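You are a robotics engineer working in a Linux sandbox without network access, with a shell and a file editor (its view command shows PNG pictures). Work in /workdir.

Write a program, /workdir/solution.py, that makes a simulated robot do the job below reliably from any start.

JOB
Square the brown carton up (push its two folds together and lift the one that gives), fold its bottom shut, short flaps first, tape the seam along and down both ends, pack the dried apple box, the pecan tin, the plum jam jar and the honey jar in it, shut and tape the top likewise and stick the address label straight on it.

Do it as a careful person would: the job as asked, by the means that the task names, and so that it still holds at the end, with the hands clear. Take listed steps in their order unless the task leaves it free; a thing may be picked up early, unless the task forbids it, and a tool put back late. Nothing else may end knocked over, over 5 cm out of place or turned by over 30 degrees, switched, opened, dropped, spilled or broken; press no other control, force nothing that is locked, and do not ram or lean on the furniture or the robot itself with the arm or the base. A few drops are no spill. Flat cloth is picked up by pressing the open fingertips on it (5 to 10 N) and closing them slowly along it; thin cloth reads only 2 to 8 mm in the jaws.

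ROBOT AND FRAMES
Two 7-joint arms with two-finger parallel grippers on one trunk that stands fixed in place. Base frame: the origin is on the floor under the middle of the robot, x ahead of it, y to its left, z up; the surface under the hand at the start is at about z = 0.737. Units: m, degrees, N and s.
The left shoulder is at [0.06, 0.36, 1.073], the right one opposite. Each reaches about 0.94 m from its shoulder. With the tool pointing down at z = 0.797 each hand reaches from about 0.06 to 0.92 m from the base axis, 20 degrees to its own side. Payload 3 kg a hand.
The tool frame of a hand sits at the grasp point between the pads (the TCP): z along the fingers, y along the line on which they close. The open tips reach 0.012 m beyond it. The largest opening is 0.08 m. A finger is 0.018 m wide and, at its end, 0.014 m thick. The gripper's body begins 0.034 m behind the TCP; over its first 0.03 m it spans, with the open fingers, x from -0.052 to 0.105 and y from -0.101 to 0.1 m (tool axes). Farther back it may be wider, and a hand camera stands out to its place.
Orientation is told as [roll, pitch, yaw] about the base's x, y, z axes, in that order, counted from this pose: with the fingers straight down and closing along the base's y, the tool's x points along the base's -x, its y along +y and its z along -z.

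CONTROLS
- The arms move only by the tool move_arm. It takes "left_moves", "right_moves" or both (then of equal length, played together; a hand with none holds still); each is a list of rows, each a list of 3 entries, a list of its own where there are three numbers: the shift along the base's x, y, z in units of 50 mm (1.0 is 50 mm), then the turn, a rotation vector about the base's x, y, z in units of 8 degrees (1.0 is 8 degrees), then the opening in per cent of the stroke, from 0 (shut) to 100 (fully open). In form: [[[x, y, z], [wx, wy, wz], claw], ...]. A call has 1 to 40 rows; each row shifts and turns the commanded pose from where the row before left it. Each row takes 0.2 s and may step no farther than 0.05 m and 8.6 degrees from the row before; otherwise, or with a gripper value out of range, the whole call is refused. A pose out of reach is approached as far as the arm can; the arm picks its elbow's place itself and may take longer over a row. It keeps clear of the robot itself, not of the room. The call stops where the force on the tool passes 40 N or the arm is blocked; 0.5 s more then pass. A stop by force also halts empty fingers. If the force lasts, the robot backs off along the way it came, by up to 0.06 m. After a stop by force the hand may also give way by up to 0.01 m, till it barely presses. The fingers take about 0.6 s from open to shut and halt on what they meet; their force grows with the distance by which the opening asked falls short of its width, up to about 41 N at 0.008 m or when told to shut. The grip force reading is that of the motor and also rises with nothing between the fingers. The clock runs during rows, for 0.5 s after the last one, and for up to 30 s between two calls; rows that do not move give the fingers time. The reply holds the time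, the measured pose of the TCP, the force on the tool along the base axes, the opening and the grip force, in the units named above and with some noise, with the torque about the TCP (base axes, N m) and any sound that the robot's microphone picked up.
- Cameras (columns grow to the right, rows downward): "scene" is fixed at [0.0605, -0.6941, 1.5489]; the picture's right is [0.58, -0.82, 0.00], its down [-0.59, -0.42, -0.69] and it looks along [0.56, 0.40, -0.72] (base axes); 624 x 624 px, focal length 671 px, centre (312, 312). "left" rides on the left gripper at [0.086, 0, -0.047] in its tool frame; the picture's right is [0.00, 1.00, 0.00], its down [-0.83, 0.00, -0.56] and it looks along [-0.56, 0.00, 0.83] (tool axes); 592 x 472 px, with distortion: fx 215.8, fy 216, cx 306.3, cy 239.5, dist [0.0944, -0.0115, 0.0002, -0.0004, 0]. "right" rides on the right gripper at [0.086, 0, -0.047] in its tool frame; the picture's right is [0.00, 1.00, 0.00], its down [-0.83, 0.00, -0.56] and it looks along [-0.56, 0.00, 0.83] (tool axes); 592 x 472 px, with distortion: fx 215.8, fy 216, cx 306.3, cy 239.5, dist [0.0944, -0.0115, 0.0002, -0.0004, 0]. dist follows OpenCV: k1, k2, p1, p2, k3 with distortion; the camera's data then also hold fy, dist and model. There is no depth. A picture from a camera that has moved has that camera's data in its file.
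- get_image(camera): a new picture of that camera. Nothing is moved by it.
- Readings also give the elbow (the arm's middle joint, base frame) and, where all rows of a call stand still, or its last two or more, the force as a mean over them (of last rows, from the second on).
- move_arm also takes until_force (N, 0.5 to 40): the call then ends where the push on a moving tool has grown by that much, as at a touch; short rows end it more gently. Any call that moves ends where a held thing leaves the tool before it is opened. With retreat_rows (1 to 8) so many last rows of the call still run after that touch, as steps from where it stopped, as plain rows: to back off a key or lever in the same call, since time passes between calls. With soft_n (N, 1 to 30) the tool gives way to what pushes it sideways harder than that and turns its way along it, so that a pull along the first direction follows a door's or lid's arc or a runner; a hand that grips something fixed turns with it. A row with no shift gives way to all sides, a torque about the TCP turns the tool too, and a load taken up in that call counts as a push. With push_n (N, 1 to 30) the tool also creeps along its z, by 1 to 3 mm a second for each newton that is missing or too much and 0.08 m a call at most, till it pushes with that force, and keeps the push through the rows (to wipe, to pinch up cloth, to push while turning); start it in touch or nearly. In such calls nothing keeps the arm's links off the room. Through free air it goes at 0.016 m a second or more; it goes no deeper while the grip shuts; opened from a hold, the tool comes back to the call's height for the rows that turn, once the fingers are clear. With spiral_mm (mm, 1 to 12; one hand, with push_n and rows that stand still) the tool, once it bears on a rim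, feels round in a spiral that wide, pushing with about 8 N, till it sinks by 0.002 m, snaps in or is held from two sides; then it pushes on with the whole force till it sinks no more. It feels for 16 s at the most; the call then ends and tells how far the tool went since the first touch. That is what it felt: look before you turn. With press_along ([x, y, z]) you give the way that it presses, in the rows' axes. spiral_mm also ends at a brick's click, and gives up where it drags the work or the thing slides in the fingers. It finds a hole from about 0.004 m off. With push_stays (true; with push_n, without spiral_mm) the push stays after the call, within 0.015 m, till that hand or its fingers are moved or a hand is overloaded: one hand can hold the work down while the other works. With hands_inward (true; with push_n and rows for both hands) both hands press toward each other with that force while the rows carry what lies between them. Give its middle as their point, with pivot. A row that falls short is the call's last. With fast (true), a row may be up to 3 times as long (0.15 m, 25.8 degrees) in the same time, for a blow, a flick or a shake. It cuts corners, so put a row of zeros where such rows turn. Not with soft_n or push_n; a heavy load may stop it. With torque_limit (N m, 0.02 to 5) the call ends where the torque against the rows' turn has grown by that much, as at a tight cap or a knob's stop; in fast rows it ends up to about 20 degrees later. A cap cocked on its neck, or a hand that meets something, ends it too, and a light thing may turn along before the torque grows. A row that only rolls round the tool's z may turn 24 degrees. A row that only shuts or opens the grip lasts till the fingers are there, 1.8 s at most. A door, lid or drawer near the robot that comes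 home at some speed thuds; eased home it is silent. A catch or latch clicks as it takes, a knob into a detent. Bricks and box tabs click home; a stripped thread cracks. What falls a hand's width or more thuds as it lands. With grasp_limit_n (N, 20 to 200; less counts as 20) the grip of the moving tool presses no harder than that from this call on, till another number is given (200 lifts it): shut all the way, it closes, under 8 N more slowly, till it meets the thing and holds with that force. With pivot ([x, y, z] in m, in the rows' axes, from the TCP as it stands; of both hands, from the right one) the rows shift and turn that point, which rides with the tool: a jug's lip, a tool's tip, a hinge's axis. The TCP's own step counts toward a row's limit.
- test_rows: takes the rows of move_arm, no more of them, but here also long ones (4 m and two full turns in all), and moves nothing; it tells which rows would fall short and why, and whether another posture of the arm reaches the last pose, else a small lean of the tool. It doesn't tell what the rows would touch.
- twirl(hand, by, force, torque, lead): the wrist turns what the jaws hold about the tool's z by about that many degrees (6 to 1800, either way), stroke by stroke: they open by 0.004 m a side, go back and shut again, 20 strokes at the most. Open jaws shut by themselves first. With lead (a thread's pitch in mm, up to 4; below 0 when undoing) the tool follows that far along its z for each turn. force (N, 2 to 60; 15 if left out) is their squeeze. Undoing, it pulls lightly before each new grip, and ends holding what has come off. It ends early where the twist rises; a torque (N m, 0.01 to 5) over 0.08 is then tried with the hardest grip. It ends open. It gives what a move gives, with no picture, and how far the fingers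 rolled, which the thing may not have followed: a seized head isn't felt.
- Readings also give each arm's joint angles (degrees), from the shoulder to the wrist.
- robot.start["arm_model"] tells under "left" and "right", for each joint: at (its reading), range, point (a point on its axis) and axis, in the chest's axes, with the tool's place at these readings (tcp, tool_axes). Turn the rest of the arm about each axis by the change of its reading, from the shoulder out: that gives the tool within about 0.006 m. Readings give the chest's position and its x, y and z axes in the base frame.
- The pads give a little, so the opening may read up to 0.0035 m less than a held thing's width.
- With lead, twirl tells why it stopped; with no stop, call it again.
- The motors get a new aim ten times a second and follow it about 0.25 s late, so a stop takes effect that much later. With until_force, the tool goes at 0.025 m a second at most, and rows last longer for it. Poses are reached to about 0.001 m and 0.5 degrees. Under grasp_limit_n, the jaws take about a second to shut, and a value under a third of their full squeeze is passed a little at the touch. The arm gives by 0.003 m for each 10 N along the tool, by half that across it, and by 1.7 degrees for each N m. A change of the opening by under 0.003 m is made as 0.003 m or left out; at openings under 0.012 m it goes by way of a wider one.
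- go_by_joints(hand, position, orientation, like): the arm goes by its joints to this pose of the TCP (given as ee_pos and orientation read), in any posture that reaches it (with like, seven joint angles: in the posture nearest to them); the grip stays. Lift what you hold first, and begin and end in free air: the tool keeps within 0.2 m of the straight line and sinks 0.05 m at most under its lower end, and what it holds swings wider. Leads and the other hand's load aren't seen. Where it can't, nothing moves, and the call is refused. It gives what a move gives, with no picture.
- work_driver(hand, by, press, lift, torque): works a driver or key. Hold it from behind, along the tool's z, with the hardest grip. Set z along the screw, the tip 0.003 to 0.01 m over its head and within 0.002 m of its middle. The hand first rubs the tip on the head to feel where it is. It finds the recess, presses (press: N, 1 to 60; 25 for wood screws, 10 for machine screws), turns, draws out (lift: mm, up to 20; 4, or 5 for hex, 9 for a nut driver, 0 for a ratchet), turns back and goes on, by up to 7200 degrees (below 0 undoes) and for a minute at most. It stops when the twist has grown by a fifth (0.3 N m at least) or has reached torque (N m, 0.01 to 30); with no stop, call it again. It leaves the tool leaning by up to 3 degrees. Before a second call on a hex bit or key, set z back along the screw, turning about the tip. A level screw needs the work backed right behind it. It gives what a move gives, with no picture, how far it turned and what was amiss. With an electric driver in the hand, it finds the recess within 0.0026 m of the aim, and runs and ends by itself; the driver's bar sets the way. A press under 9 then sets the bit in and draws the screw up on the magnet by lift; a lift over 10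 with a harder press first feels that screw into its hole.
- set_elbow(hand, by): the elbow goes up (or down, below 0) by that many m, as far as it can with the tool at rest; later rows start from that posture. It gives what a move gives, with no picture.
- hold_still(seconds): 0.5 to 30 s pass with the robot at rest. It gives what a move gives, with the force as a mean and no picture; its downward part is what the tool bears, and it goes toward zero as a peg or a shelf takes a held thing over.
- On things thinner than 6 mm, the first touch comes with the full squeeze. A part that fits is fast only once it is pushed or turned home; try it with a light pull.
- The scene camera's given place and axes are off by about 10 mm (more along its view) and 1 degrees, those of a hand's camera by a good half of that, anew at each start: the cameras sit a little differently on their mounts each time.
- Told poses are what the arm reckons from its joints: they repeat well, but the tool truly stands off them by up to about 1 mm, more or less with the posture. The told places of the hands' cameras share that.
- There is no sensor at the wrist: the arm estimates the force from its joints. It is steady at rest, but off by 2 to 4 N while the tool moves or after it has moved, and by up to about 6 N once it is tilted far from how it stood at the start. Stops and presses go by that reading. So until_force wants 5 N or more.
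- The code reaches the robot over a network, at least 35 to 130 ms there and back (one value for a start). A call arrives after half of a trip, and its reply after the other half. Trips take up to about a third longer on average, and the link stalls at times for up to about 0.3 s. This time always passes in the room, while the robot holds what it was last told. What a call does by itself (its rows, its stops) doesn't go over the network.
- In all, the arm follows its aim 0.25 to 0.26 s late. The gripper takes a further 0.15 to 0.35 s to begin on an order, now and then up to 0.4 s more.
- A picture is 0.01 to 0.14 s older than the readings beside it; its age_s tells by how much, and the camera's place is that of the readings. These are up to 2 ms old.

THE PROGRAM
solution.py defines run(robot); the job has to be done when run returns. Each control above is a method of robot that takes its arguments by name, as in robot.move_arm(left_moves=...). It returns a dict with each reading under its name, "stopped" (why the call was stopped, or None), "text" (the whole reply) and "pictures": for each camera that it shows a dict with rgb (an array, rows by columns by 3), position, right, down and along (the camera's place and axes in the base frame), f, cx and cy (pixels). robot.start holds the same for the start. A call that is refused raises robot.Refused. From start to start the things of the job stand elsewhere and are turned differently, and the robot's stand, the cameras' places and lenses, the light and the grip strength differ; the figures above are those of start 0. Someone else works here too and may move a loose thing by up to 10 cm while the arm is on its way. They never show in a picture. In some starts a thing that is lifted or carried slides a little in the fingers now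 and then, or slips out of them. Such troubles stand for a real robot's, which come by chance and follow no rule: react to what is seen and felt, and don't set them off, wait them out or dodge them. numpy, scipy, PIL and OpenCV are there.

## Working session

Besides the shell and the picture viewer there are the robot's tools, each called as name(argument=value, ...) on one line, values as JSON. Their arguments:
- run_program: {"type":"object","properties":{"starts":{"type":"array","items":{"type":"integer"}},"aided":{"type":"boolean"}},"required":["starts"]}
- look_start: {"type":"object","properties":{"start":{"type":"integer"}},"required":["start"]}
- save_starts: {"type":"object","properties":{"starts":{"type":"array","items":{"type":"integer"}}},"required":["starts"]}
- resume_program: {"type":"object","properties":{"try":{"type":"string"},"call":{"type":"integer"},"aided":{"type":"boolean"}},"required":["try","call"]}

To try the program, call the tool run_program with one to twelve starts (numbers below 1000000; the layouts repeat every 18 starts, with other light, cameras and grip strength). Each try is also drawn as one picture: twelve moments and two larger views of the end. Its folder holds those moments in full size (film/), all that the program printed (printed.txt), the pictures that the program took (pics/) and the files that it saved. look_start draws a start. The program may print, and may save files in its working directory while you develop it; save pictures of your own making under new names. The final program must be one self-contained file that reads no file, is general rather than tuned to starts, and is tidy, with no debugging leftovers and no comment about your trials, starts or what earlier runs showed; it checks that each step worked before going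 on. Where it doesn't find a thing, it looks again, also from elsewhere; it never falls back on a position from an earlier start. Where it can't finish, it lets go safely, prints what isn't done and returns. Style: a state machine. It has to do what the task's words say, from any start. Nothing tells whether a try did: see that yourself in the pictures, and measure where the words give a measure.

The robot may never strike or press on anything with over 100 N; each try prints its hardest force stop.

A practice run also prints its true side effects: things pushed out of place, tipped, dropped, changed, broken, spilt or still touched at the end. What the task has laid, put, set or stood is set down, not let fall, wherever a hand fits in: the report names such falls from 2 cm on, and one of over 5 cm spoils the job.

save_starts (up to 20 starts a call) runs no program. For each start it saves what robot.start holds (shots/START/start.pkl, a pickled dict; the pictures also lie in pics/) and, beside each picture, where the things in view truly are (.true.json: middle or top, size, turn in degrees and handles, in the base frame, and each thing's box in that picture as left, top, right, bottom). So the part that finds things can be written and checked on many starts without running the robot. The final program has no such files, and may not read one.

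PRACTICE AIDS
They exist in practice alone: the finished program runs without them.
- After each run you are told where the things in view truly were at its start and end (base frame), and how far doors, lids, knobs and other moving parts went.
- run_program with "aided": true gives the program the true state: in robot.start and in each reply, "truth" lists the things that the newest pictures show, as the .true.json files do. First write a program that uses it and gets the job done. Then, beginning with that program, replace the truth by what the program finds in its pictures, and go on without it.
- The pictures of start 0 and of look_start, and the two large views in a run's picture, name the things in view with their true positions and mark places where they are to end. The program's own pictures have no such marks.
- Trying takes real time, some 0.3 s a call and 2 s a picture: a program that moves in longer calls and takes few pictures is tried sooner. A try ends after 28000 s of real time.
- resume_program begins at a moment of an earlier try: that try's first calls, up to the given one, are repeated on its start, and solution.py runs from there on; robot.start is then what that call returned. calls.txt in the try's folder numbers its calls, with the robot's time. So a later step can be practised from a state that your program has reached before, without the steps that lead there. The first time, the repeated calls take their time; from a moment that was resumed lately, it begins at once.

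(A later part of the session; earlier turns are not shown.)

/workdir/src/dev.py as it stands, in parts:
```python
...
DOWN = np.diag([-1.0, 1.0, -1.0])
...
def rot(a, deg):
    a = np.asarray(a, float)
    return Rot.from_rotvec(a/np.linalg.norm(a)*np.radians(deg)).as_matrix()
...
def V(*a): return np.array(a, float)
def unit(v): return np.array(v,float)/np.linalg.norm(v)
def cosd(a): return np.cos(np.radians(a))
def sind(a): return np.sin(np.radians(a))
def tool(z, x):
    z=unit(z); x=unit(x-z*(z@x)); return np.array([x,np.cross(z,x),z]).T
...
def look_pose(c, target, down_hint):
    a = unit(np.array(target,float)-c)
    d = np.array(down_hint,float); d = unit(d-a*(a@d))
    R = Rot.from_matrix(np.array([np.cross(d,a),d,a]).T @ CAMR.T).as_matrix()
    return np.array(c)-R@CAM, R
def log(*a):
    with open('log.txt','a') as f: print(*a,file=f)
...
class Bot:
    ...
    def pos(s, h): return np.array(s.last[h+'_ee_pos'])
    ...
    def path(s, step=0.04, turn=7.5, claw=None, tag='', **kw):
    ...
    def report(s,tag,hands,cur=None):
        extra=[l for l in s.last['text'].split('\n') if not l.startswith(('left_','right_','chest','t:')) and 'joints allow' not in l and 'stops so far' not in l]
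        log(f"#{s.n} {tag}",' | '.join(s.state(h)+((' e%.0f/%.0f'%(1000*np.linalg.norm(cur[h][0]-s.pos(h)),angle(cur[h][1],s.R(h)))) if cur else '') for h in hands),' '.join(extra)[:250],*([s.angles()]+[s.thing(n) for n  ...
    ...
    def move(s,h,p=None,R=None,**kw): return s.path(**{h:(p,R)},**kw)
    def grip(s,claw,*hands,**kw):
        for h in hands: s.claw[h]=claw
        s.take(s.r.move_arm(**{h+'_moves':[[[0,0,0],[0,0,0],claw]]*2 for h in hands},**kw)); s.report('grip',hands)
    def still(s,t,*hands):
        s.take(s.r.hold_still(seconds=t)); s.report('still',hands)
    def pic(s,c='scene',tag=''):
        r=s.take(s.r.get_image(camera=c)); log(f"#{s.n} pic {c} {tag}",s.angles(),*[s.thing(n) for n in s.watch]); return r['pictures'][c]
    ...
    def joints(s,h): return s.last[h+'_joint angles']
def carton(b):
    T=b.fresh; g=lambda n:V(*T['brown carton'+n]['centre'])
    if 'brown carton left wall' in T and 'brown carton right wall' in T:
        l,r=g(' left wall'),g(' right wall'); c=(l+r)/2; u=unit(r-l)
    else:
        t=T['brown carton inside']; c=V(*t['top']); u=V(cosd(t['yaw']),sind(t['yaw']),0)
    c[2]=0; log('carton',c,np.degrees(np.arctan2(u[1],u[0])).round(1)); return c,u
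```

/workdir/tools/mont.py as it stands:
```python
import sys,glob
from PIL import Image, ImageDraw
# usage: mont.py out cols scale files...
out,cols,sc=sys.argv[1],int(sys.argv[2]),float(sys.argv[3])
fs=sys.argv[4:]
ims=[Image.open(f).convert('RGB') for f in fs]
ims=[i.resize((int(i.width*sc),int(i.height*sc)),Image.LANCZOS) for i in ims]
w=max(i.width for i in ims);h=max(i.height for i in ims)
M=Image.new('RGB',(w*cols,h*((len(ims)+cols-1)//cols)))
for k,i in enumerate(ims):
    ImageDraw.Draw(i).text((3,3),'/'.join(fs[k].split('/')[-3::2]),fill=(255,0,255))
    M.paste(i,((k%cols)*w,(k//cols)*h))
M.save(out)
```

View /workdir/view/lay.png

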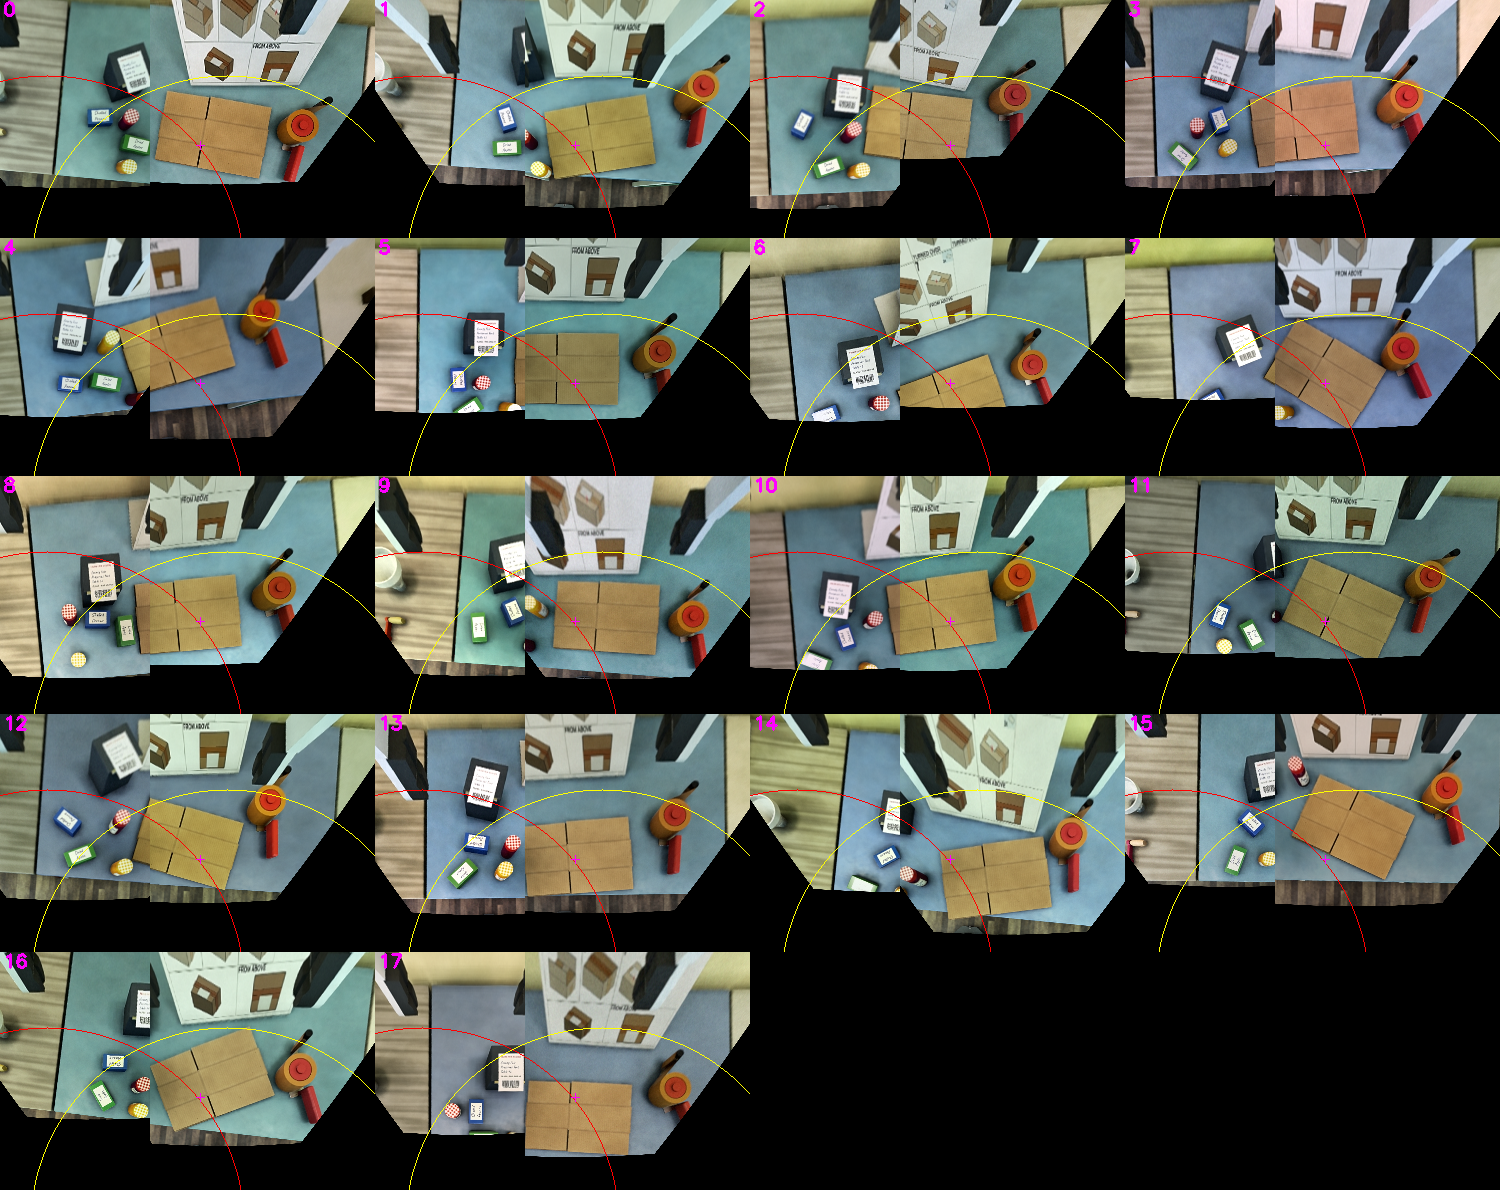

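```bash
cd /workdir; cat > exp/e17.py <<'E'
def run(robot):
    b=Bot(robot); b.verbose=True; z0=0.737
    b.watch=['brown carton','dried apple box','pecan tin','plum jam jar','honey jar']
    b.path(left=(V(0.5,0.15,1.05),DOWN),right=(V(0.5,-0.4,1.08),tool(-Z,-Y))); b.pic('left'); b.pic()
    C,u=carton(b); u=u*np.sign(u[0]); f=np.cross(Z,u); C[2]=z0
    b.verbose=False
    def get(h,n,hz,off,xh,lean=0):
        t=b.T[n]; c=V(*t['centre']); c[2]=z0+hz; a=V(cosd(t['yaw']),sind(t['yaw']),0)
        if 'jar' in n: a=unit(xh)
        a=a*np.sign(a@xh); R=tool(-Z*cosd(lean)-a*sind(lean),a); p=c-a*off
        b.path(**{h:[(V(*b.pos(h)[:2],z0+0.25),None),(V(p[0],p[1],z0+0.25),R),(p+Z*0.05,R)]},claw=90); b.move(h,p,R,step=0.02); b.still(0.5,h)
        b.grip(0,h,grasp_limit_n=20); b.move(h,p+Z*0.07,R,step=0.02); b.still(0.5,h); return R
    get('left','pecan tin',0.027,0,Y)
    R=tool(-Z,-X); p=V(0.68,-0.06,z0+0.027)
    b.move('left',p+Z*0.07,R); b.move('left',p,R,step=0.015); b.grip(90,'left'); b.move('left',p+Z*0.2); b.move('left',V(0.5,0.3,1.08),DOWN); b.pic()
    for n,s,hz in (('pecan tin',1,0.027),('dried apple box',-1,0.028)):
        get('right',n,hz,0.006,-X-Y)
        R0=tool(-Z,-f); R=rot(f,-s*10)@R0
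        p=C+u*s*0.021+f*0.026+Z*(0.004+hz+0.005)
        b.path(right=[(V(*b.pos('right')[:2],z0+0.24),None),(V(p[0],p[1],z0+0.24),R),(p+Z*0.1,R)])
        b.move('right',p+Z*0.02,R,step=0.015); b.move('right',p,R,step=0.008); b.pic(); b.grip(85,'right'); b.pic('right')
        q=C-u*s*0.017+f*0.024+Z*0.065
        b.move('right',p+Z*0.03-u*s*0.004,R,step=0.015); b.move('right',q,rot(f,s*5)@R0,claw=0); b.move('right',q-Z*0.028,step=0.01)
        b.path(right=(C+u*s*0.010+f*0.024+Z*0.034,rot(f,-s*5)@R0),step=0.006); b.pic()
        for c in (30,60,100): b.grip(c,'right')
        for x in (0.014,0.017,0.020): b.move('right',C+u*s*x+f*0.024+Z*0.034)
        b.pic(); b.move('right',C+f*0.026+Z*0.04,R0,claw=90); b.move('right',C+f*0.026+Z*0.25); b.pic('right')
    for n,s in (('honey jar',1),('plum jam jar',-1)):
        get('right',n,0.048,0,-X-s*Y,8)
        R=tool(-Z*cosd(8)+s*f*sind(8),-s*f); p=C+s*f*0.034+Z*(0.004+0.048)
        b.path(right=[(V(*b.pos('right')[:2],z0+0.25),None),(V(p[0],p[1],z0+0.25),R),(p+Z*0.06,R)])
        b.move('right',p+Z*0.01,R,step=0.015); b.move('right',p,R,step=0.005); log(b.joints('right')); b.grip(85,'right'); b.move('right',p+Z*0.2); b.pic()
    b.move('right',*look_pose(C+V(-0.05,0,0.36),C+X*0.05,-X)); b.pic('right')
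E
cat src/dev.py exp/e17.py > solution.py
```

```text
(no output)
```

resume_program(try="029_start0", call=237, aided=true)

```text
start 0: the program ran to its end; ended at 695 s after 95 calls; force stops 5, the hardest at 58 N; side effects: none; picture: runs/030_start0/film.png
truly, at the start (base frame, m): brown carton middle [0.626, -0.223, 0.739], turned -100.0 degrees; dried apple box middle [0.572, 0.027, 0.754], turned -103.0 degrees; brown carton inside top [0.582, -0.215, 0.826], turned -100.0 degrees; pecan tin middle [0.679, 0.162, 0.752], turned -87.0 degrees; plum jam jar middle [0.661, 0.063, 0.766], turned 106.0 degrees; honey jar middle [0.492, 0.071, 0.766], turned 81.0 degrees; address label middle [0.788, 0.063, 0.812], turned -72.0 degrees; brown carton back wall middle [0.596, -0.39, 0.749], turned to 178.0 degrees (shut 90.0, open 0.0); brown carton back bottom flap middle [0.503, -0.374, 0.749], turned to 0.0 degrees (shut 90.0, open 0.0); brown carton right wall middle [0.59, -0.425, 0.742], turned to 2.0 degrees (shut 90.0, open 0.0); brown carton right bottom flap middle [0.501, -0.409, 0.742], turned to -0.0 degrees (shut 90.0, open 0.0); brown carton back top flap middle [0.688, -0.407, 0.749], turned to 0.0 degrees (shut 90.0, open 0.0); brown carton front bottom flap middle [0.533, -0.207, 0.739], turned to 0.0 degrees (shut 90.0, open 0.0); brown carton left wall middle [0.632, -0.189, 0.746], turned to 2.0 degrees (shut 90.0, open 0.0); brown carton right top flap middle [0.678, -0.441, 0.742], turned to -0.0 degrees (shut 90.0, open 0.0); brown carton left bottom flap middle [0.543, -0.173, 0.746], turned to 0.0 degrees (shut 90.0, open 0.0)
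truly, at the end (base frame, m): brown carton middle [0.559, -0.383, 0.79], turned 175.0 degrees; dried apple box middle [0.52, -0.276, 0.761], turned -80.0 degrees; brown carton inside top [0.567, -0.296, 0.745], turned 175.0 degrees; pecan tin middle [0.662, -0.275, 0.759], turned 85.0 degrees; plum jam jar middle [0.581, -0.326, 0.771], turned 64.0 degrees; honey jar middle [0.583, -0.261, 0.771], turned 127.0 degrees; address label middle [0.788, 0.063, 0.812], turned -72.0 degrees; brown carton right top flap middle [0.444, -0.285, 0.88], turned to -1.3 degrees (shut 90.0, open 0.0); brown carton front top flap middle [0.555, -0.416, 0.868], turned to -50.8 degrees (shut 90.0, open 0.0); brown carton back top flap middle [0.578, -0.176, 0.868], turned to -50.8 degrees (shut 90.0, open 0.0); brown carton left top flap middle [0.689, -0.308, 0.88], turned to -1.5 degrees (shut 90.0, open 0.0); brown carton right wall middle [0.445, -0.284, 0.79], turned to 89.9 degrees (shut 90.0, open 0.0); brown carton back wall middle [0.575, -0.21, 0.79], turned to 90.1 degrees (shut 90.0, open 0.0); brown carton right bottom flap middle [0.488, -0.289, 0.743], turned to 89.7 degrees (shut 90.0, open 0.0); brown carton front bottom flap middle [0.563, -0.34, 0.739], turned to 90.0 degrees (shut 90.0, open 0.0); brown carton back bottom flap middle [0.571, -0.253, 0.739], turned to 90.0 degrees (shut 90.0, open 0.0)
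truly, parts that move: brown carton back wall turns from 90 (shut) to 0 (open) degrees: 178 at the start, 90.1 to 178 on the way, 90.1 at the end; brown carton back bottom flap turns from 90 (shut) to 0 (open) degrees: 0 at the start, 0 to 90.3 on the way, 90 at the end; brown carton right wall turns from 90 (shut) to 0 (open) degrees: 2 at the start, 2 to 89.9 on the way, 89.9 at the end; brown carton right bottom flap turns from 90 (shut) to 0 (open) degrees: -0 at the start, -0 to 90 on the way, 89.7 at the end; brown carton back top flap turns from 90 (shut) to 0 (open) degrees: 0 at the start, -52.1 to 0 on the way, -50.8 at the end; brown carton front bottom flap turns from 90 (shut) to 0 (open) degrees: 0 at the start, 0 to 90.3 on the way, 90 at the end; brown carton left wall turns from 90 (shut) to 0 (open) degrees: 2 at the start, 2 to 89.9 on the way, 89.9 at the end; brown carton right top flap turns from 90 (shut) to 0 (open) degrees: -0 at the start, -1.5 to 1.4 on the way, -1.3 at the end
```

```bash
cd /workdir; cut -c1-260 runs/030_start0/log.txt; ls runs/030_start0/pics/*.png
```

```text
#1  L 500,150,1050 o-0,0,-0 F-1.0,-0.3,0.7 w80.1 e1/0 | R 500,-399,1080 o-0,0,90 F0.9,-1.2,-2.5 w80.1 e1/1  btf=-52 fbf=90 ftf=-51 ltf=1 lw=89 rbf=90 rw=89 carton:[0.584, -0.379, 0.79] y-180 t90 box:[0.572, 0.028, 0.754] y-104 t0 tin:[0.679, 0.162, 0.752] y-87
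#2 pic left  btf=-52 fbf=90 ftf=-51 ltf=1 lw=89 rbf=90 rw=89 carton:[0.584, -0.379, 0.79] y-180 t90 box:[0.572, 0.028, 0.754] y-104 t0 tin:[0.679, 0.162, 0.752] y-87 t0 jar:[0.661, 0.063, 0.766] y106 t0 jar:[0.492, 0.071, 0.766] y81 t0
#3 pic scene  btf=-52 fbf=90 ftf=-51 ltf=1 lw=89 rbf=90 rw=89 carton:[0.584, -0.379, 0.79] y-180 t90 box:[0.572, 0.028, 0.754] y-104 t0 tin:[0.679, 0.162, 0.752] y-87 t0 jar:[0.661, 0.063, 0.766] y106 t0 jar:[0.492, 0.071, 0.766] y81 t0
carton [ 0.5835 -0.2925  0.    ] -179.8
#4  L 679,162,814 o0,0,-87 F0.1,-0.6,1.0 w72.0 e1/0 
#5  L 679,162,764 o0,0,-87 F-0.5,-0.7,0.5 w72.0 e1/0 
#6 still L 678,162,764 o0,0,-87 F-0.3,-0.4,0.1 w72.0 
#7 grip L 678,162,764 o0,0,-87 F-0.2,-0.3,0.2 w53.8 
#8  L 679,162,834 o-0,0,-87 F-0.8,0.0,-2.1 w53.8 e1/0 
#9 still L 679,162,834 o0,0,-87 F-0.8,-0.2,-1.9 w53.8 
#10  L 681,-60,834 o-0,-0,-0 F0.5,0.6,-0.1 w53.8 e1/1 
#11  L 680,-60,764 o0,0,0 F-0.2,-0.3,1.4 w53.8 e0/0 
#12 grip L 680,-60,764 o0,0,0 F-0.2,-0.1,1.6 w71.7 
#13  L 680,-60,963 o0,0,0 F0.2,-0.5,0.5 w71.7 e1/0 
#14  L 500,300,1080 o-0,-0,0 F-0.4,0.5,0.0 w71.7 e1/0 
#15 pic scene  btf=-50 fbf=90 ftf=-51 ltf=1 lw=89 rbf=90 rw=89 carton:[0.577, -0.396, 0.79] y175 t90 box:[0.572, 0.028, 0.754] y-104 t0 tin:[0.681, -0.059, 0.752] y0 t0 jar:[0.661, 0.063, 0.766] y106 t0 jar:[0.492, 0.071, 0.766] y81 t0
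#16  R 688,-58,815 o-0,0,0 F0.7,0.8,-0.3 w72.0 e1/0 
#17  R 687,-59,764 o-0,0,0 F1.1,-0.6,0.2 w72.0 e0/0 
#18 still R 687,-59,764 o-0,0,0 F0.7,-1.3,-0.6 w72.0 
#19 grip R 687,-59,764 o-0,0,0 F0.1,-2.4,-0.2 w53.8 
#20  R 687,-59,834 o0,-0,-0 F-1.1,-1.6,-4.8 w53.8 e0/0 
#21 still R 687,-59,833 o0,-0,-0 F-0.7,-1.9,-4.6 w53.8 
#22  R 604,-268,873 o-10,0,90 F-0.9,-2.6,-1.6 w53.8 e1/0 
#23  R 604,-265,793 o-10,-0,91 F0.1,-0.5,-1.4 w53.8 e1/0 
#24  R 610,-266,788 o-11,-0,90 F-1.2,1.9,-1.7 w53.8 e16/1 the right forearm leant on something, up to 41 N hardest press of base, trunk or arm so far: 39 N stopped in row 3 (right hand): the arm was blocked (forearm on something outside); the commanded pose is
#25 pic scene  bbf=90 btf=-50 fbf=90 lbf=89 ltf=1 lw=89 rbf=89 rw=89 carton:[0.577, -0.383, 0.79] y174 t90 box:[0.572, 0.028, 0.754] y-104 t0 tin:[0.613, -0.272, 0.777] y90 t11 jar:[0.661, 0.063, 0.766] y106 t0 jar:[0.492, 0.071, 0.766] y81 t0
#26 grip R 610,-266,788 o-11,-0,90 F-0.5,-0.3,-1.2 w67.8 the right forearm leant on something, up to 12 N hardest press of base, trunk or arm so far: 39 N
#27 pic right  bbf=90 btf=-50 fbf=90 lbf=89 ltf=1 lw=89 rbf=89 rw=89 carton:[0.577, -0.383, 0.79] y174 t90 box:[0.572, 0.028, 0.754] y-104 t0 tin:[0.614, -0.273, 0.759] y91 t5 jar:[0.661, 0.063, 0.766] y106 t0 jar:[0.492, 0.071, 0.766] y81 t0
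#28  R 600,-267,802 o-10,-0,90 F1.3,0.4,-3.4 w67.8 e2/0 the right forearm leant on something, up to 9 N hardest press of base, trunk or arm so far: 39 N
#29  R 566,-269,802 o6,0,90 F1.4,-0.7,-1.7 w47.9 e0/1 hardest press of base, trunk or arm so far: 39 N
#30  R 571,-268,785 o4,-0,90 F2.5,0.8,21.3 w16.2 e12/2 hardest press of base, trunk or arm so far: 39 N
#31  R 580,-268,784 o1,0,90 F-3.4,-2.9,4.7 w0.0 e19/6 hardest press of base, trunk or arm so far: 39 N stopped in row 4 (right hand): the force on the tool passed its limit at 40 N (the readings are from after the stop); the commanded pose is now the measured 
#32 pic scene  bbf=90 btf=-50 fbf=90 lbf=89 lw=89 rbf=89 rtf=1 rw=89 carton:[0.578, -0.383, 0.79] y174 t90 box:[0.572, 0.028, 0.754] y-104 t0 tin:[0.613, -0.272, 0.758] y93 t5 jar:[0.661, 0.063, 0.766] y106 t0 jar:[0.492, 0.071, 0.766] y81 t0
#33 grip R 580,-268,785 o1,0,90 F-1.0,-2.0,3.3 w24.1 hardest press of base, trunk or arm so far: 39 N
#34 grip R 580,-268,785 o0,0,90 F-1.3,-3.7,-0.4 w47.9 hardest press of base, trunk or arm so far: 39 N
#35 grip R 581,-268,786 o0,0,90 F0.3,-2.6,2.7 w80.1 hardest press of base, trunk or arm so far: 39 N
#36  R 601,-268,784 o-2,-0,90 F-4.0,-1.6,31.9 w79.5 e14/2 hardest press of base, trunk or arm so far: 39 N
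#37  R 602,-268,784 o-4,-0,90 F-1.4,0.6,0.2 w80.1 e13/1 hardest press of base, trunk or arm so far: 39 N stopped in row 1 (right hand): the force on the tool passed its limit at 47 N (the readings are from after the stop); the commanded pose is now the measure
#38  R 604,-268,782 o-5,-0,90 F-10.7,-2.0,26.6 w79.0 e11/1 hardest press of base, trunk or arm so far: 39 N
#39 pic scene  bbf=90 btf=-50 fbf=90 lbf=89 ltf=1 lw=89 rbf=89 rw=89 carton:[0.588, -0.383, 0.79] y174 t90 box:[0.572, 0.028, 0.754] y-104 t0 tin:[0.671, -0.27, 0.759] y99 t0 jar:[0.661, 0.063, 0.766] y106 t0 jar:[0.492, 0.071, 0.766] y81 t0
#40  R 593,-266,785 o-2,-0,90 F10.3,-1.3,31.9 w73.6 e13/2 hardest press of base, trunk or arm so far: 39 N
#41  R 572,-268,967 o2,0,90 F0.9,-0.9,-3.8 w72.2 e23/4 hardest press of base, trunk or arm so far: 39 N
#42 pic right  bbf=90 btf=-50 ftf=-50 ltf=1 lw=89 rbf=89 rtf=-1 rw=89 carton:[0.569, -0.383, 0.79] y175 t90 box:[0.572, 0.028, 0.754] y-104 t0 tin:[0.643, -0.27, 0.759] y100 t0 jar:[0.661, 0.063, 0.766] y106 t0 jar:[0.492, 0.071, 0.766] y81 t0
#43  R 573,34,815 o0,0,76 F-0.4,-2.8,-1.0 w72.2 e1/0 hardest press of base, trunk or arm so far: 39 N
#44  R 574,33,765 o-0,0,76 F-1.6,-1.1,-0.3 w72.2 e1/0 hardest press of base, trunk or arm so far: 39 N
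#45 still R 574,34,765 o-0,0,76 F-1.7,-1.0,-1.0 w72.2 hardest press of base, trunk or arm so far: 39 N
#46 grip R 574,34,765 o-0,0,76 F-1.6,-1.2,-0.9 w50.7 hardest press of base, trunk or arm so far: 39 N
#47  R 573,34,835 o0,0,76 F-0.2,-2.2,-2.3 w50.7 e0/0 hardest press of base, trunk or arm so far: 39 N
#48 still R 573,34,835 o0,-0,76 F-0.4,-2.4,-2.3 w50.7 hardest press of base, trunk or arm so far: 39 N
#49  R 563,-267,874 o10,0,90 F1.1,-0.2,-2.6 w50.7 e1/0 hardest press of base, trunk or arm so far: 39 N
#50  R 563,-267,794 o10,0,90 F1.8,0.4,0.4 w50.7 e1/0 hardest press of base, trunk or arm so far: 39 N
#51  R 563,-266,774 o10,0,90 F-0.1,-1.8,0.3 w50.7 e1/0 hardest press of base, trunk or arm so far: 39 N
#52 pic scene  bbf=90 btf=-50 fbf=90 lbf=89 lw=89 rbf=89 rtf=-1 rw=89 carton:[0.569, -0.383, 0.79] y175 t90 box:[0.561, -0.273, 0.763] y-90 t10 tin:[0.643, -0.27, 0.759] y100 t0 jar:[0.661, 0.063, 0.766] y106 t0 jar:[0.492, 0.071, 0.766] y81 t0
#53 grip R 562,-266,774 o10,0,90 F1.2,-1.6,1.4 w67.8 hardest press of base, trunk or arm so far: 39 N
#54 pic right  bbf=90 btf=-50 fbf=90 lbf=89 lw=89 rbf=89 rtf=-1 rw=89 carton:[0.57, -0.383, 0.79] y175 t90 box:[0.56, -0.273, 0.76] y-90 t4 tin:[0.647, -0.27, 0.759] y99 t0 jar:[0.661, 0.063, 0.766] y106 t0 jar:[0.492, 0.071, 0.766] y81 t0
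#55  R 566,-267,805 o10,0,90 F1.1,-1.3,-3.9 w67.8 e1/0 hardest press of base, trunk or arm so far: 39 N
#56  R 601,-268,802 o-5,-0,90 F-2.1,-0.2,-1.3 w42.8 e1/0 hardest press of base, trunk or arm so far: 39 N
#57  R 602,-268,789 o-5,-0,90 F0.3,-1.3,4.9 w22.7 e15/0 hardest press of base, trunk or arm so far: 39 N stopped in row 3 (right hand): the force on the tool passed its limit at 40 N (the readings are from after the stop); the commanded pose is now the measure
#58  R 582,-268,785 o4,-0,90 F8.8,-2.2,25.8 w0.0 e16/1 hardest press of base, trunk or arm so far: 39 N
#59 pic scene  bbf=90 btf=-50 fbf=90 lbf=89 ltf=1 lw=89 rbf=89 rw=89 carton:[0.559, -0.383, 0.79] y175 t90 box:[0.549, -0.273, 0.76] y-90 t6 tin:[0.637, -0.27, 0.759] y99 t0 jar:[0.661, 0.063, 0.766] y106 t0 jar:[0.492, 0.071, 0.766] y81 t0
#60 grip R 582,-268,786 o4,-0,90 F-0.2,-2.6,0.3 w24.1 hardest press of base, trunk or arm so far: 39 N
#61 grip R 582,-268,786 o4,-0,90 F0.6,-1.7,1.2 w47.9 hardest press of base, trunk or arm so far: 39 N
#62 grip R 582,-268,787 o4,-0,90 F-1.2,-1.7,0.5 w79.8 hardest press of base, trunk or arm so far: 39 N
#63  R 580,-269,786 o5,0,90 F1.6,-3.3,5.2 w79.8 e19/1 hardest press of base, trunk or arm so far: 39 N stopped in row 1 (right hand): the force on the tool passed its limit at 58 N (the readings are from after the stop); the commanded pose is now the measured 
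#64  R 574,-268,785 o5,-0,90 F13.4,-3.1,30.6 w78.7 e16/0 hardest press of base, trunk or arm so far: 39 N
#65  R 576,-269,786 o6,0,90 F4.6,-1.7,1.1 w79.8 e20/1 hardest press of base, trunk or arm so far: 39 N stopped in row 1 (right hand): the force on the tool passed its limit at 56 N (the readings are from after the stop); the commanded pose is now the measured 
#66 pic scene  bbf=90 btf=-50 fbf=90 lbf=89 lw=89 rbf=89 rw=89 carton:[0.553, -0.382, 0.79] y174 t90 box:[0.511, -0.278, 0.761] y-75 t0 tin:[0.657, -0.276, 0.759] y84 t0 jar:[0.661, 0.063, 0.766] y106 t0 jar:[0.492, 0.071, 0.766] y81 t0
#67  R 585,-266,788 o1,-0,90 F-0.2,-2.6,27.3 w71.4 e11/1 hardest press of base, trunk or arm so far: 39 N
#68  R 580,-266,974 o-1,-0,90 F-0.3,-1.1,-2.2 w71.4 e13/2 hardest press of base, trunk or arm so far: 39 N
#69 pic right  bbf=90 btf=-50 ftf=-50 lbf=89 lw=89 rtf=-1 rw=89 carton:[0.556, -0.381, 0.79] y174 t90 box:[0.522, -0.275, 0.761] y-78 t0 tin:[0.661, -0.275, 0.759] y84 t0 jar:[0.661, 0.063, 0.766] y106 t0 jar:[0.492, 0.071, 0.766] y81 t0
#70  R 492,71,834 o0,-8,45 F0.1,-1.4,0.0 w71.4 e1/0 hardest press of base, trunk or arm so far: 39 N
#71  R 492,72,785 o0,-8,45 F0.8,-2.1,1.4 w71.4 e1/0 hardest press of base, trunk or arm so far: 39 N
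#72 still R 492,72,785 o0,-8,45 F0.3,-2.0,-0.2 w71.4 hardest press of base, trunk or arm so far: 39 N
#73 grip R 492,72,785 o0,-8,45 F0.2,-1.9,-0.1 w49.8 hardest press of base, trunk or arm so far: 39 N
#74  R 492,70,854 o0,-8,45 F0.8,-1.5,-3.1 w49.8 e1/0 hardest press of base, trunk or arm so far: 39 N
#75 still R 492,70,855 o0,-8,45 F-0.1,-0.2,-2.9 w49.8 hardest press of base, trunk or arm so far: 39 N
#76  R 584,-258,850 o-0,-8,90 F-0.6,-2.2,-2.7 w49.8 e1/0 hardest press of base, trunk or arm so far: 39 N
#77  R 583,-258,798 o0,-8,90 F-0.7,-0.1,-1.7 w49.8 e1/0 hardest press of base, trunk or arm so far: 39 N
#78  R 583,-258,792 o-0,-8,91 F-2.6,-0.7,4.1 w49.8 e3/0 hardest press of base, trunk or arm so far: 39 N
[4.8, 26.8, 5.6, 130.3, 13.9, 22.2, -93.7]
#79 grip R 583,-258,792 o-0,-8,91 F-0.2,-0.7,-0.5 w67.8 hardest press of base, trunk or arm so far: 39 N
#80  R 583,-259,986 o-0,-8,91 F1.2,-1.6,-1.8 w67.8 e3/0 hardest press of base, trunk or arm so far: 39 N
#81 pic scene  bbf=90 btf=-50 ftf=-50 lbf=89 lw=89 rtf=-1 rw=89 carton:[0.556, -0.381, 0.79] y174 t90 box:[0.522, -0.275, 0.761] y-78 t0 tin:[0.661, -0.275, 0.759] y84 t0 jar:[0.661, 0.063, 0.766] y106 t0 jar:[0.582, -0.26, 0.771] y126 t5
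#82  R 662,63,836 o0,-8,-45 F0.9,-1.1,0.3 w71.7 e1/0 hardest press of base, trunk or arm so far: 39 N
#83  R 661,62,785 o0,-8,-45 F0.1,0.4,-1.6 w71.7 e1/0 hardest press of base, trunk or arm so far: 39 N
#84 still R 660,62,785 o0,-8,-45 F0.3,0.2,-1.9 w71.7 hardest press of base, trunk or arm so far: 39 N
#85 grip R 660,62,785 o-0,-8,-45 F0.1,-0.2,-1.3 w49.8 hardest press of base, trunk or arm so far: 39 N
#86  R 661,63,854 o0,-8,-45 F1.1,-0.4,-3.6 w49.8 e1/0 hardest press of base, trunk or arm so far: 39 N
#87 still R 661,63,855 o0,-8,-45 F-0.8,0.2,-3.0 w49.8 hardest press of base, trunk or arm so far: 39 N
#88  R 584,-327,849 o0,-8,-90 F-2.0,-1.3,-1.3 w49.8 e1/0 hardest press of base, trunk or arm so far: 39 N
#89  R 583,-326,799 o0,-8,-90 F-2.7,-2.3,-1.5 w49.8 e0/0 hardest press of base, trunk or arm so far: 39 N
#90  R 583,-327,792 o0,-8,-90 F-2.9,0.3,6.5 w49.8 e3/0 hardest press of base, trunk or arm so far: 39 N
[22.1, 27.2, -16.2, 130.8, -1.9, 23.9, 98.9]
#91 grip R 583,-327,792 o0,-8,-90 F-0.2,-0.4,-0.2 w67.8 hardest press of base, trunk or arm so far: 39 N
#92  R 584,-326,986 o0,-8,-90 F-0.2,0.2,-0.8 w67.8 e3/0 hardest press of base, trunk or arm so far: 39 N
#93 pic scene  btf=-50 fbf=90 ftf=-50 lbf=89 ltf=-1 lw=89 rtf=-1 rw=89 carton:[0.559, -0.383, 0.79] y175 t90 box:[0.52, -0.276, 0.761] y-80 t0 tin:[0.662, -0.275, 0.759] y85 t0 jar:[0.581, -0.326, 0.771] y64 t5 jar:[0.583, -0.261, 0.771] y127 t5
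#94  R 514,-293,1001 o-0,49,180 F2.2,0.0,-1.8 w67.8 e1/0 hardest press of base, trunk or arm so far: 39 N
#95 pic right  bbf=90 btf=-50 fbf=90 ftf=-50 ltf=-1 rbf=89 rtf=-1 rw=89 carton:[0.559, -0.383, 0.79] y175 t90 box:[0.52, -0.276, 0.761] y-80 t0 tin:[0.662, -0.275, 0.759] y85 t0 jar:[0.581, -0.326, 0.771] y64 t5 jar:[0.583, -0.261, 0.771] y127 t5
runs/030_start0/pics/292_scene.png
runs/030_start0/pics/294_left.png
runs/030_start0/pics/295_scene.png
runs/030_start0/pics/307_scene.png
runs/030_start0/pics/317_scene.png
runs/030_start0/pics/319_right.png
runs/030_start0/pics/324_scene.png
runs/030_start0/pics/331_scene.png
runs/030_start0/pics/334_right.png
runs/030_start0/pics/344_scene.png
runs/030_start0/pics/346_right.png
runs/030_start0/pics/351_scene.png
runs/030_start0/pics/358_scene.png
runs/030_start0/pics/361_right.png
runs/030_start0/pics/373_scene.png
runs/030_start0/pics/385_scene.png
runs/030_start0/pics/387_right.png
```

```bash
cd /workdir; P=runs/030_start0/pics; python tools/mont.py view/m.png 3 0.85 $P/317_scene.png $P/324_scene.png $P/344_scene.png $P/319_right.png $P/385_scene.png $P/387_right.png; sed -i "s/and 'stops so far' not in l\]/and ' so far' not in l]/" src/dev.py
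```

```text
(no output)
```

View /workdir/view/m.png

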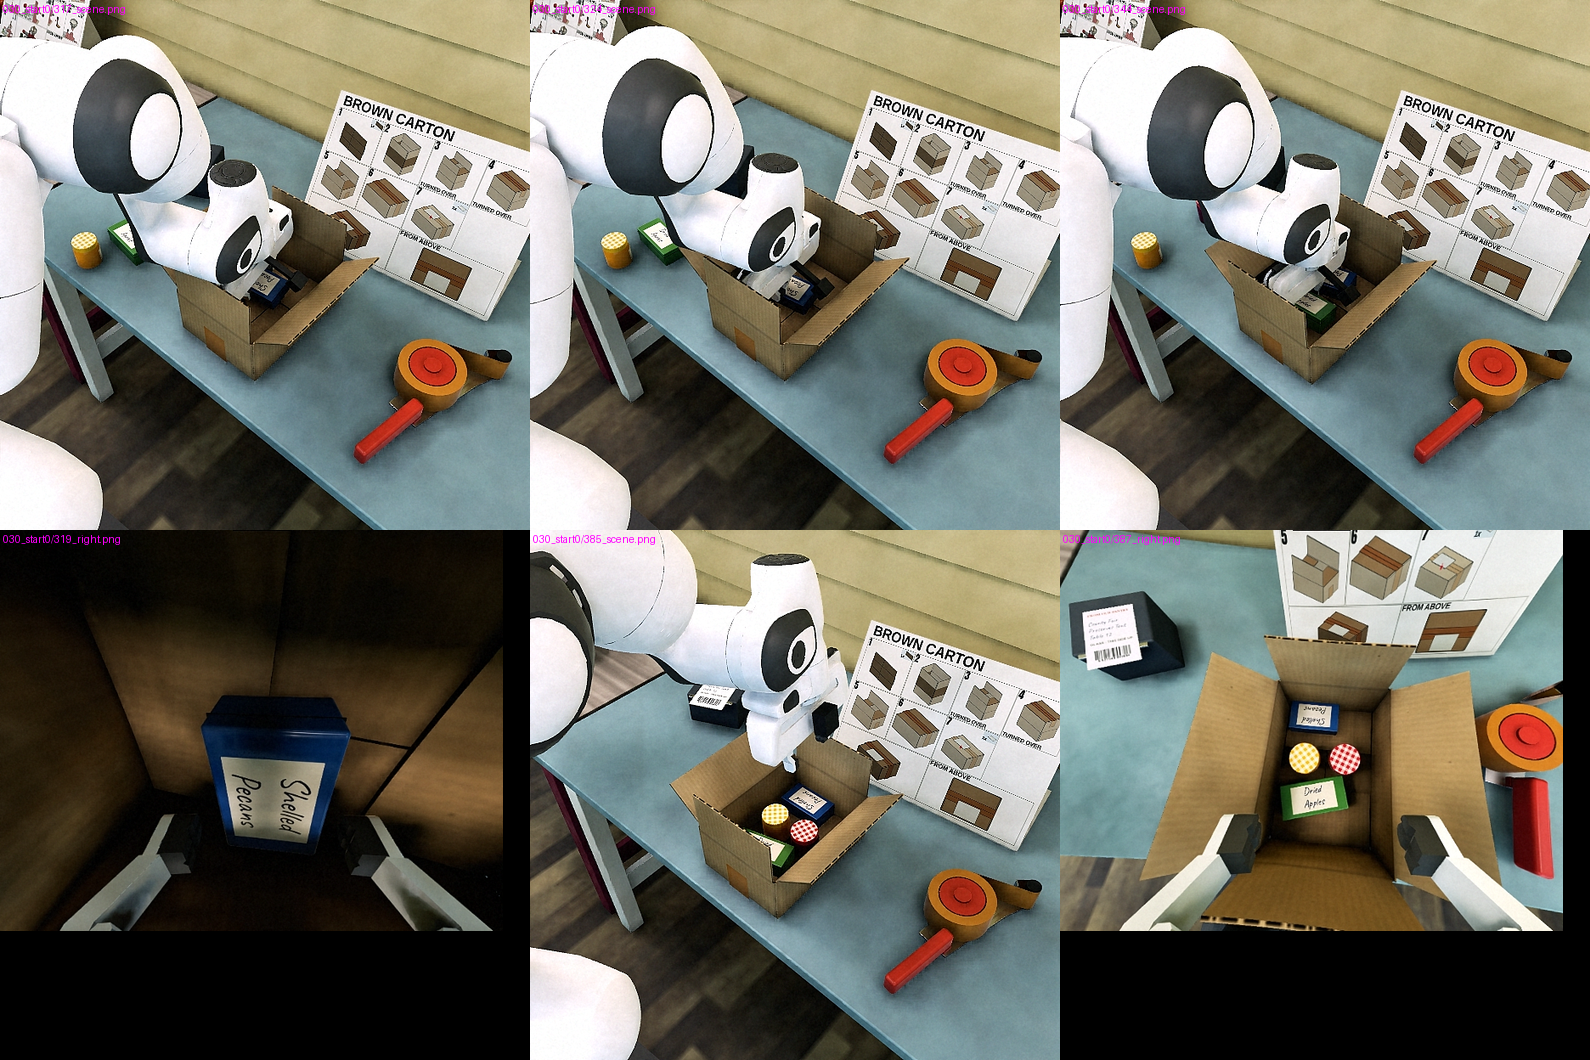

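```bash
cd /workdir
cat > exp/e18.py <<'E'
def run(robot):
    b=Bot(robot); z0=0.737
    b.watch=['brown carton inside'][:0]+['brown carton','dried apple box','pecan tin']
    b.path(left=(V(0.5,0.15,1.05),DOWN),right=(V(0.5,-0.4,1.08),tool(-Z,-Y))); b.pic('left'); b.pic()
    def where():
        b.pic(); C,u=carton(b); u=u*np.sign(u[0]); C[2]=z0; return C,u,np.cross(Z,u)
    def get(h,n,hz,off,xh,lean=0):
        t=b.T[n]; c=V(*t['centre']); c[2]=z0+hz; a=V(cosd(t['yaw']),sind(t['yaw']),0)
        if 'jar' in n: a=unit(xh)
        a=a*np.sign(a@xh); R=tool(-Z*cosd(lean)-a*sind(lean),a); p=c-a*off
        b.path(**{h:[(V(*b.pos(h)[:2],z0+0.25),None),(V(p[0],p[1],z0+0.25),R),(p+Z*0.05,R),(p+Z*0.02,R),(p,R)]},claw=90)
        b.grip(0,h,grasp_limit_n=20); b.move(h,p+Z*0.07,R,step=0.02); return R
    R=get('left','pecan tin',0.027,0,Y)
    p=V(0.66,-0.03,z0+0.027)
    b.move('left',p+Z*0.07,R); b.move('left',p,R,step=0.015); b.grip(90,'left',grasp_limit_n=200); b.move('left',p+Z*0.2); b.move('left',V(0.5,0.3,1.08),DOWN)
    for n,s,hz,lean,x,lean2 in (('pecan tin',1,0.027,0,0.020,8),('dried apple box',-1,0.028,12,0.026,0)):
        C,u,f=where()
        get('right',n,hz,0.006,-X-Y)
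        R0=tool(-Z,-f); R=rot(f,lean)@R0
        p=C+u*s*x+f*0.026+Z*(0.008+hz+0.002); m=p-u*s*0.016
        b.path(right=[(V(*b.pos('right')[:2],z0+0.24),None),(V(m[0],m[1],z0+0.24),R),(m+Z*0.1,R)])
        b.path(right=[(m+Z*0.015,R),(p+Z*0.008,R),(p,R)],step=0.015); b.grip(85,'right',grasp_limit_n=200); b.pic()
        xb=x+0.012*sind(lean); R2=rot(f,lean2)@R0
        q=C+u*s*(xb-0.045)+f*0.024+Z*0.024-R2[:,2]*0.012
        b.move('right',p+Z*0.03-u*s*0.008,R,step=0.015); b.move('right',q+Z*0.028,R2,claw=0); b.grip(0,'right'); b.move('right',q,step=0.01)
        b.path(right=(C+u*s*0.008+f*0.024+Z*0.036,rot(f,lean/3)@R0),step=0.006)
        for c in (50,100): b.grip(c,'right')
        for x in (0.011,0.014): b.move('right',C+u*s*x+f*0.024+Z*0.036)
        b.pic(); b.move('right',C+f*0.026+Z*0.045,R0,claw=90); b.move('right',C+f*0.026+Z*0.25)
    b.watch=['brown carton','honey jar','plum jam jar']
    for n,s in (('honey jar',1),('plum jam jar',-1)):
        C,u,f=where()
        get('right',n,0.048,0,-X-s*Y,8)
        R=tool(-Z*cosd(8)+s*f*sind(8),-s*f); p=C+s*f*0.034+Z*(0.004+0.048)
        b.path(right=[(V(*b.pos('right')[:2],z0+0.25),None),(V(p[0],p[1],z0+0.25),R),(p+Z*0.06,R)])
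        b.move('right',p+Z*0.01,R,step=0.015); b.move('right',p,R,step=0.005); b.grip(85,'right',grasp_limit_n=200); b.move('right',p+Z*0.2)
    b.move('right',C+u*0.15+Z*0.25,DOWN,claw=100)
    C,u,f=where(); b.verbose=True; b.watch=['brown carton']
    def sh(s,a,r,lean):
        R=rot(f,-s*lean)@tool(-Z,-u); N=s*u*cosd(a)+Z*sind(a)
        P=C+s*u*(0.122-r*sind(a))+Z*(0.097+r*cosd(a))+N*0.002
        out=R[:,0]*np.sign(R[:,0]@u*s)
        if a<lean: return (P+out*0.009+R[:,2]*0.002,R)
        return (P+out*0.009*np.clip(3*(N@out),-1,1)-R[:,2]*0.012,R)
    for s in (1,-1):
        p,R=sh(s,-10,0.085,30); b.path(right=[(p+Z*0.06,R),(p,R)],step=0.03)
        for q in ((5,.085,30),(15,.085,30),(29,.085,30),(45,.07,20),(65,.06,10),(90,.05,0),(110,.04,0),(125,.04,0)): b.path(right=sh(s,*q),step=0.012,tag=str(q))
        b.still(6,'right'); b.pic()
        b.path(right=[sh(s,*q) for q in ((100,.04,0),(80,.04,0),(50,.06,0),(20,.14,0))],step=0.02)
        C,u,f=where()
E
cat src/dev.py exp/e18.py > solution.py
```

```text
(no output)
```

resume_program(try="029_start0", call=237, aided=true)

```text
start 0: the program ran to its end; ended at 714 s after 97 calls; force stops 4, the hardest at 58 N; side effects: pp honey was dropped, not set down; picture: runs/031_start0/film.png
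truly, at the start (base frame, m): brown carton middle [0.626, -0.223, 0.739], turned -100.0 degrees; dried apple box middle [0.572, 0.027, 0.754], turned -103.0 degrees; brown carton inside top [0.582, -0.215, 0.826], turned -100.0 degrees; pecan tin middle [0.679, 0.162, 0.752], turned -87.0 degrees; plum jam jar middle [0.661, 0.063, 0.766], turned 106.0 degrees; honey jar middle [0.492, 0.071, 0.766], turned 81.0 degrees; address label middle [0.788, 0.063, 0.812], turned -72.0 degrees; brown carton back wall middle [0.596, -0.39, 0.749], turned to 178.0 degrees (shut 90.0, open 0.0); brown carton back bottom flap middle [0.503, -0.374, 0.749], turned to 0.0 degrees (shut 90.0, open 0.0); brown carton right wall middle [0.59, -0.425, 0.742], turned to 2.0 degrees (shut 90.0, open 0.0); brown carton right bottom flap middle [0.501, -0.409, 0.742], turned to -0.0 degrees (shut 90.0, open 0.0); brown carton back top flap middle [0.688, -0.407, 0.749], turned to 0.0 degrees (shut 90.0, open 0.0); brown carton front bottom flap middle [0.533, -0.207, 0.739], turned to 0.0 degrees (shut 90.0, open 0.0); brown carton left wall middle [0.632, -0.189, 0.746], turned to 2.0 degrees (shut 90.0, open 0.0); brown carton right top flap middle [0.678, -0.441, 0.742], turned to -0.0 degrees (shut 90.0, open 0.0); brown carton left bottom flap middle [0.543, -0.173, 0.746], turned to 0.0 degrees (shut 90.0, open 0.0)
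truly, at the end (base frame, m): brown carton middle [0.644, -0.534, 0.79], turned -176.0 degrees; dried apple box middle [0.543, -0.431, 0.762], turned -86.0 degrees; pecan tin middle [0.726, -0.417, 0.759], turned -87.0 degrees; plum jam jar middle [0.643, -0.482, 0.769], turned 65.0 degrees; honey jar middle [0.529, 0.145, 0.763], turned 155.0 degrees; address label middle [0.788, 0.063, 0.812], turned -72.0 degrees; brown carton right top flap middle [0.522, -0.455, 0.879], turned to 7.1 degrees (shut 90.0, open 0.0); brown carton right wall middle [0.516, -0.455, 0.79], turned to 89.9 degrees (shut 90.0, open 0.0); brown carton front top flap middle [0.646, -0.567, 0.867], turned to -51.3 degrees (shut 90.0, open 0.0); brown carton back top flap middle [0.63, -0.325, 0.865], turned to -55.7 degrees (shut 90.0, open 0.0); brown carton right bottom flap middle [0.56, -0.452, 0.743], turned to 89.8 degrees (shut 90.0, open 0.0); brown carton back wall middle [0.632, -0.36, 0.79], turned to 90.1 degrees (shut 90.0, open 0.0); brown carton left top flap middle [0.752, -0.439, 0.879], turned to 10.6 degrees (shut 90.0, open 0.0); brown carton front bottom flap middle [0.641, -0.49, 0.739], turned to 90.1 degrees (shut 90.0, open 0.0); brown carton back bottom flap middle [0.635, -0.403, 0.739], turned to 90.1 degrees (shut 90.0, open 0.0); red tape gun middle [0.581, -0.607, 0.766], turned -16.0 degrees
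truly, parts that move: brown carton back wall turns from 90 (shut) to 0 (open) degrees: 178 at the start, 90.1 to 178 on the way, 90.1 at the end; brown carton back bottom flap turns from 90 (shut) to 0 (open) degrees: 0 at the start, 0 to 90.2 on the way, 90.1 at the end; brown carton right wall turns from 90 (shut) to 0 (open) degrees: 2 at the start, 2 to 89.9 on the way, 89.9 at the end; brown carton right bottom flap turns from 90 (shut) to 0 (open) degrees: -0 at the start, -0 to 90 on the way, 89.8 at the end; brown carton back top flap turns from 90 (shut) to 0 (open) degrees: 0 at the start, -97.2 to 0 on the way, -55.7 at the end; brown carton front bottom flap turns from 90 (shut) to 0 (open) degrees: 0 at the start, 0 to 90.2 on the way, 90.1 at the end; brown carton left wall turns from 90 (shut) to 0 (open) degrees: 2 at the start, 2 to 89.9 on the way, 89.9 at the end; brown carton right top flap turns from 90 (shut) to 0 (open) degrees: -0 at the start, -0.1 to 27 on the way, 7.1 at the end
```

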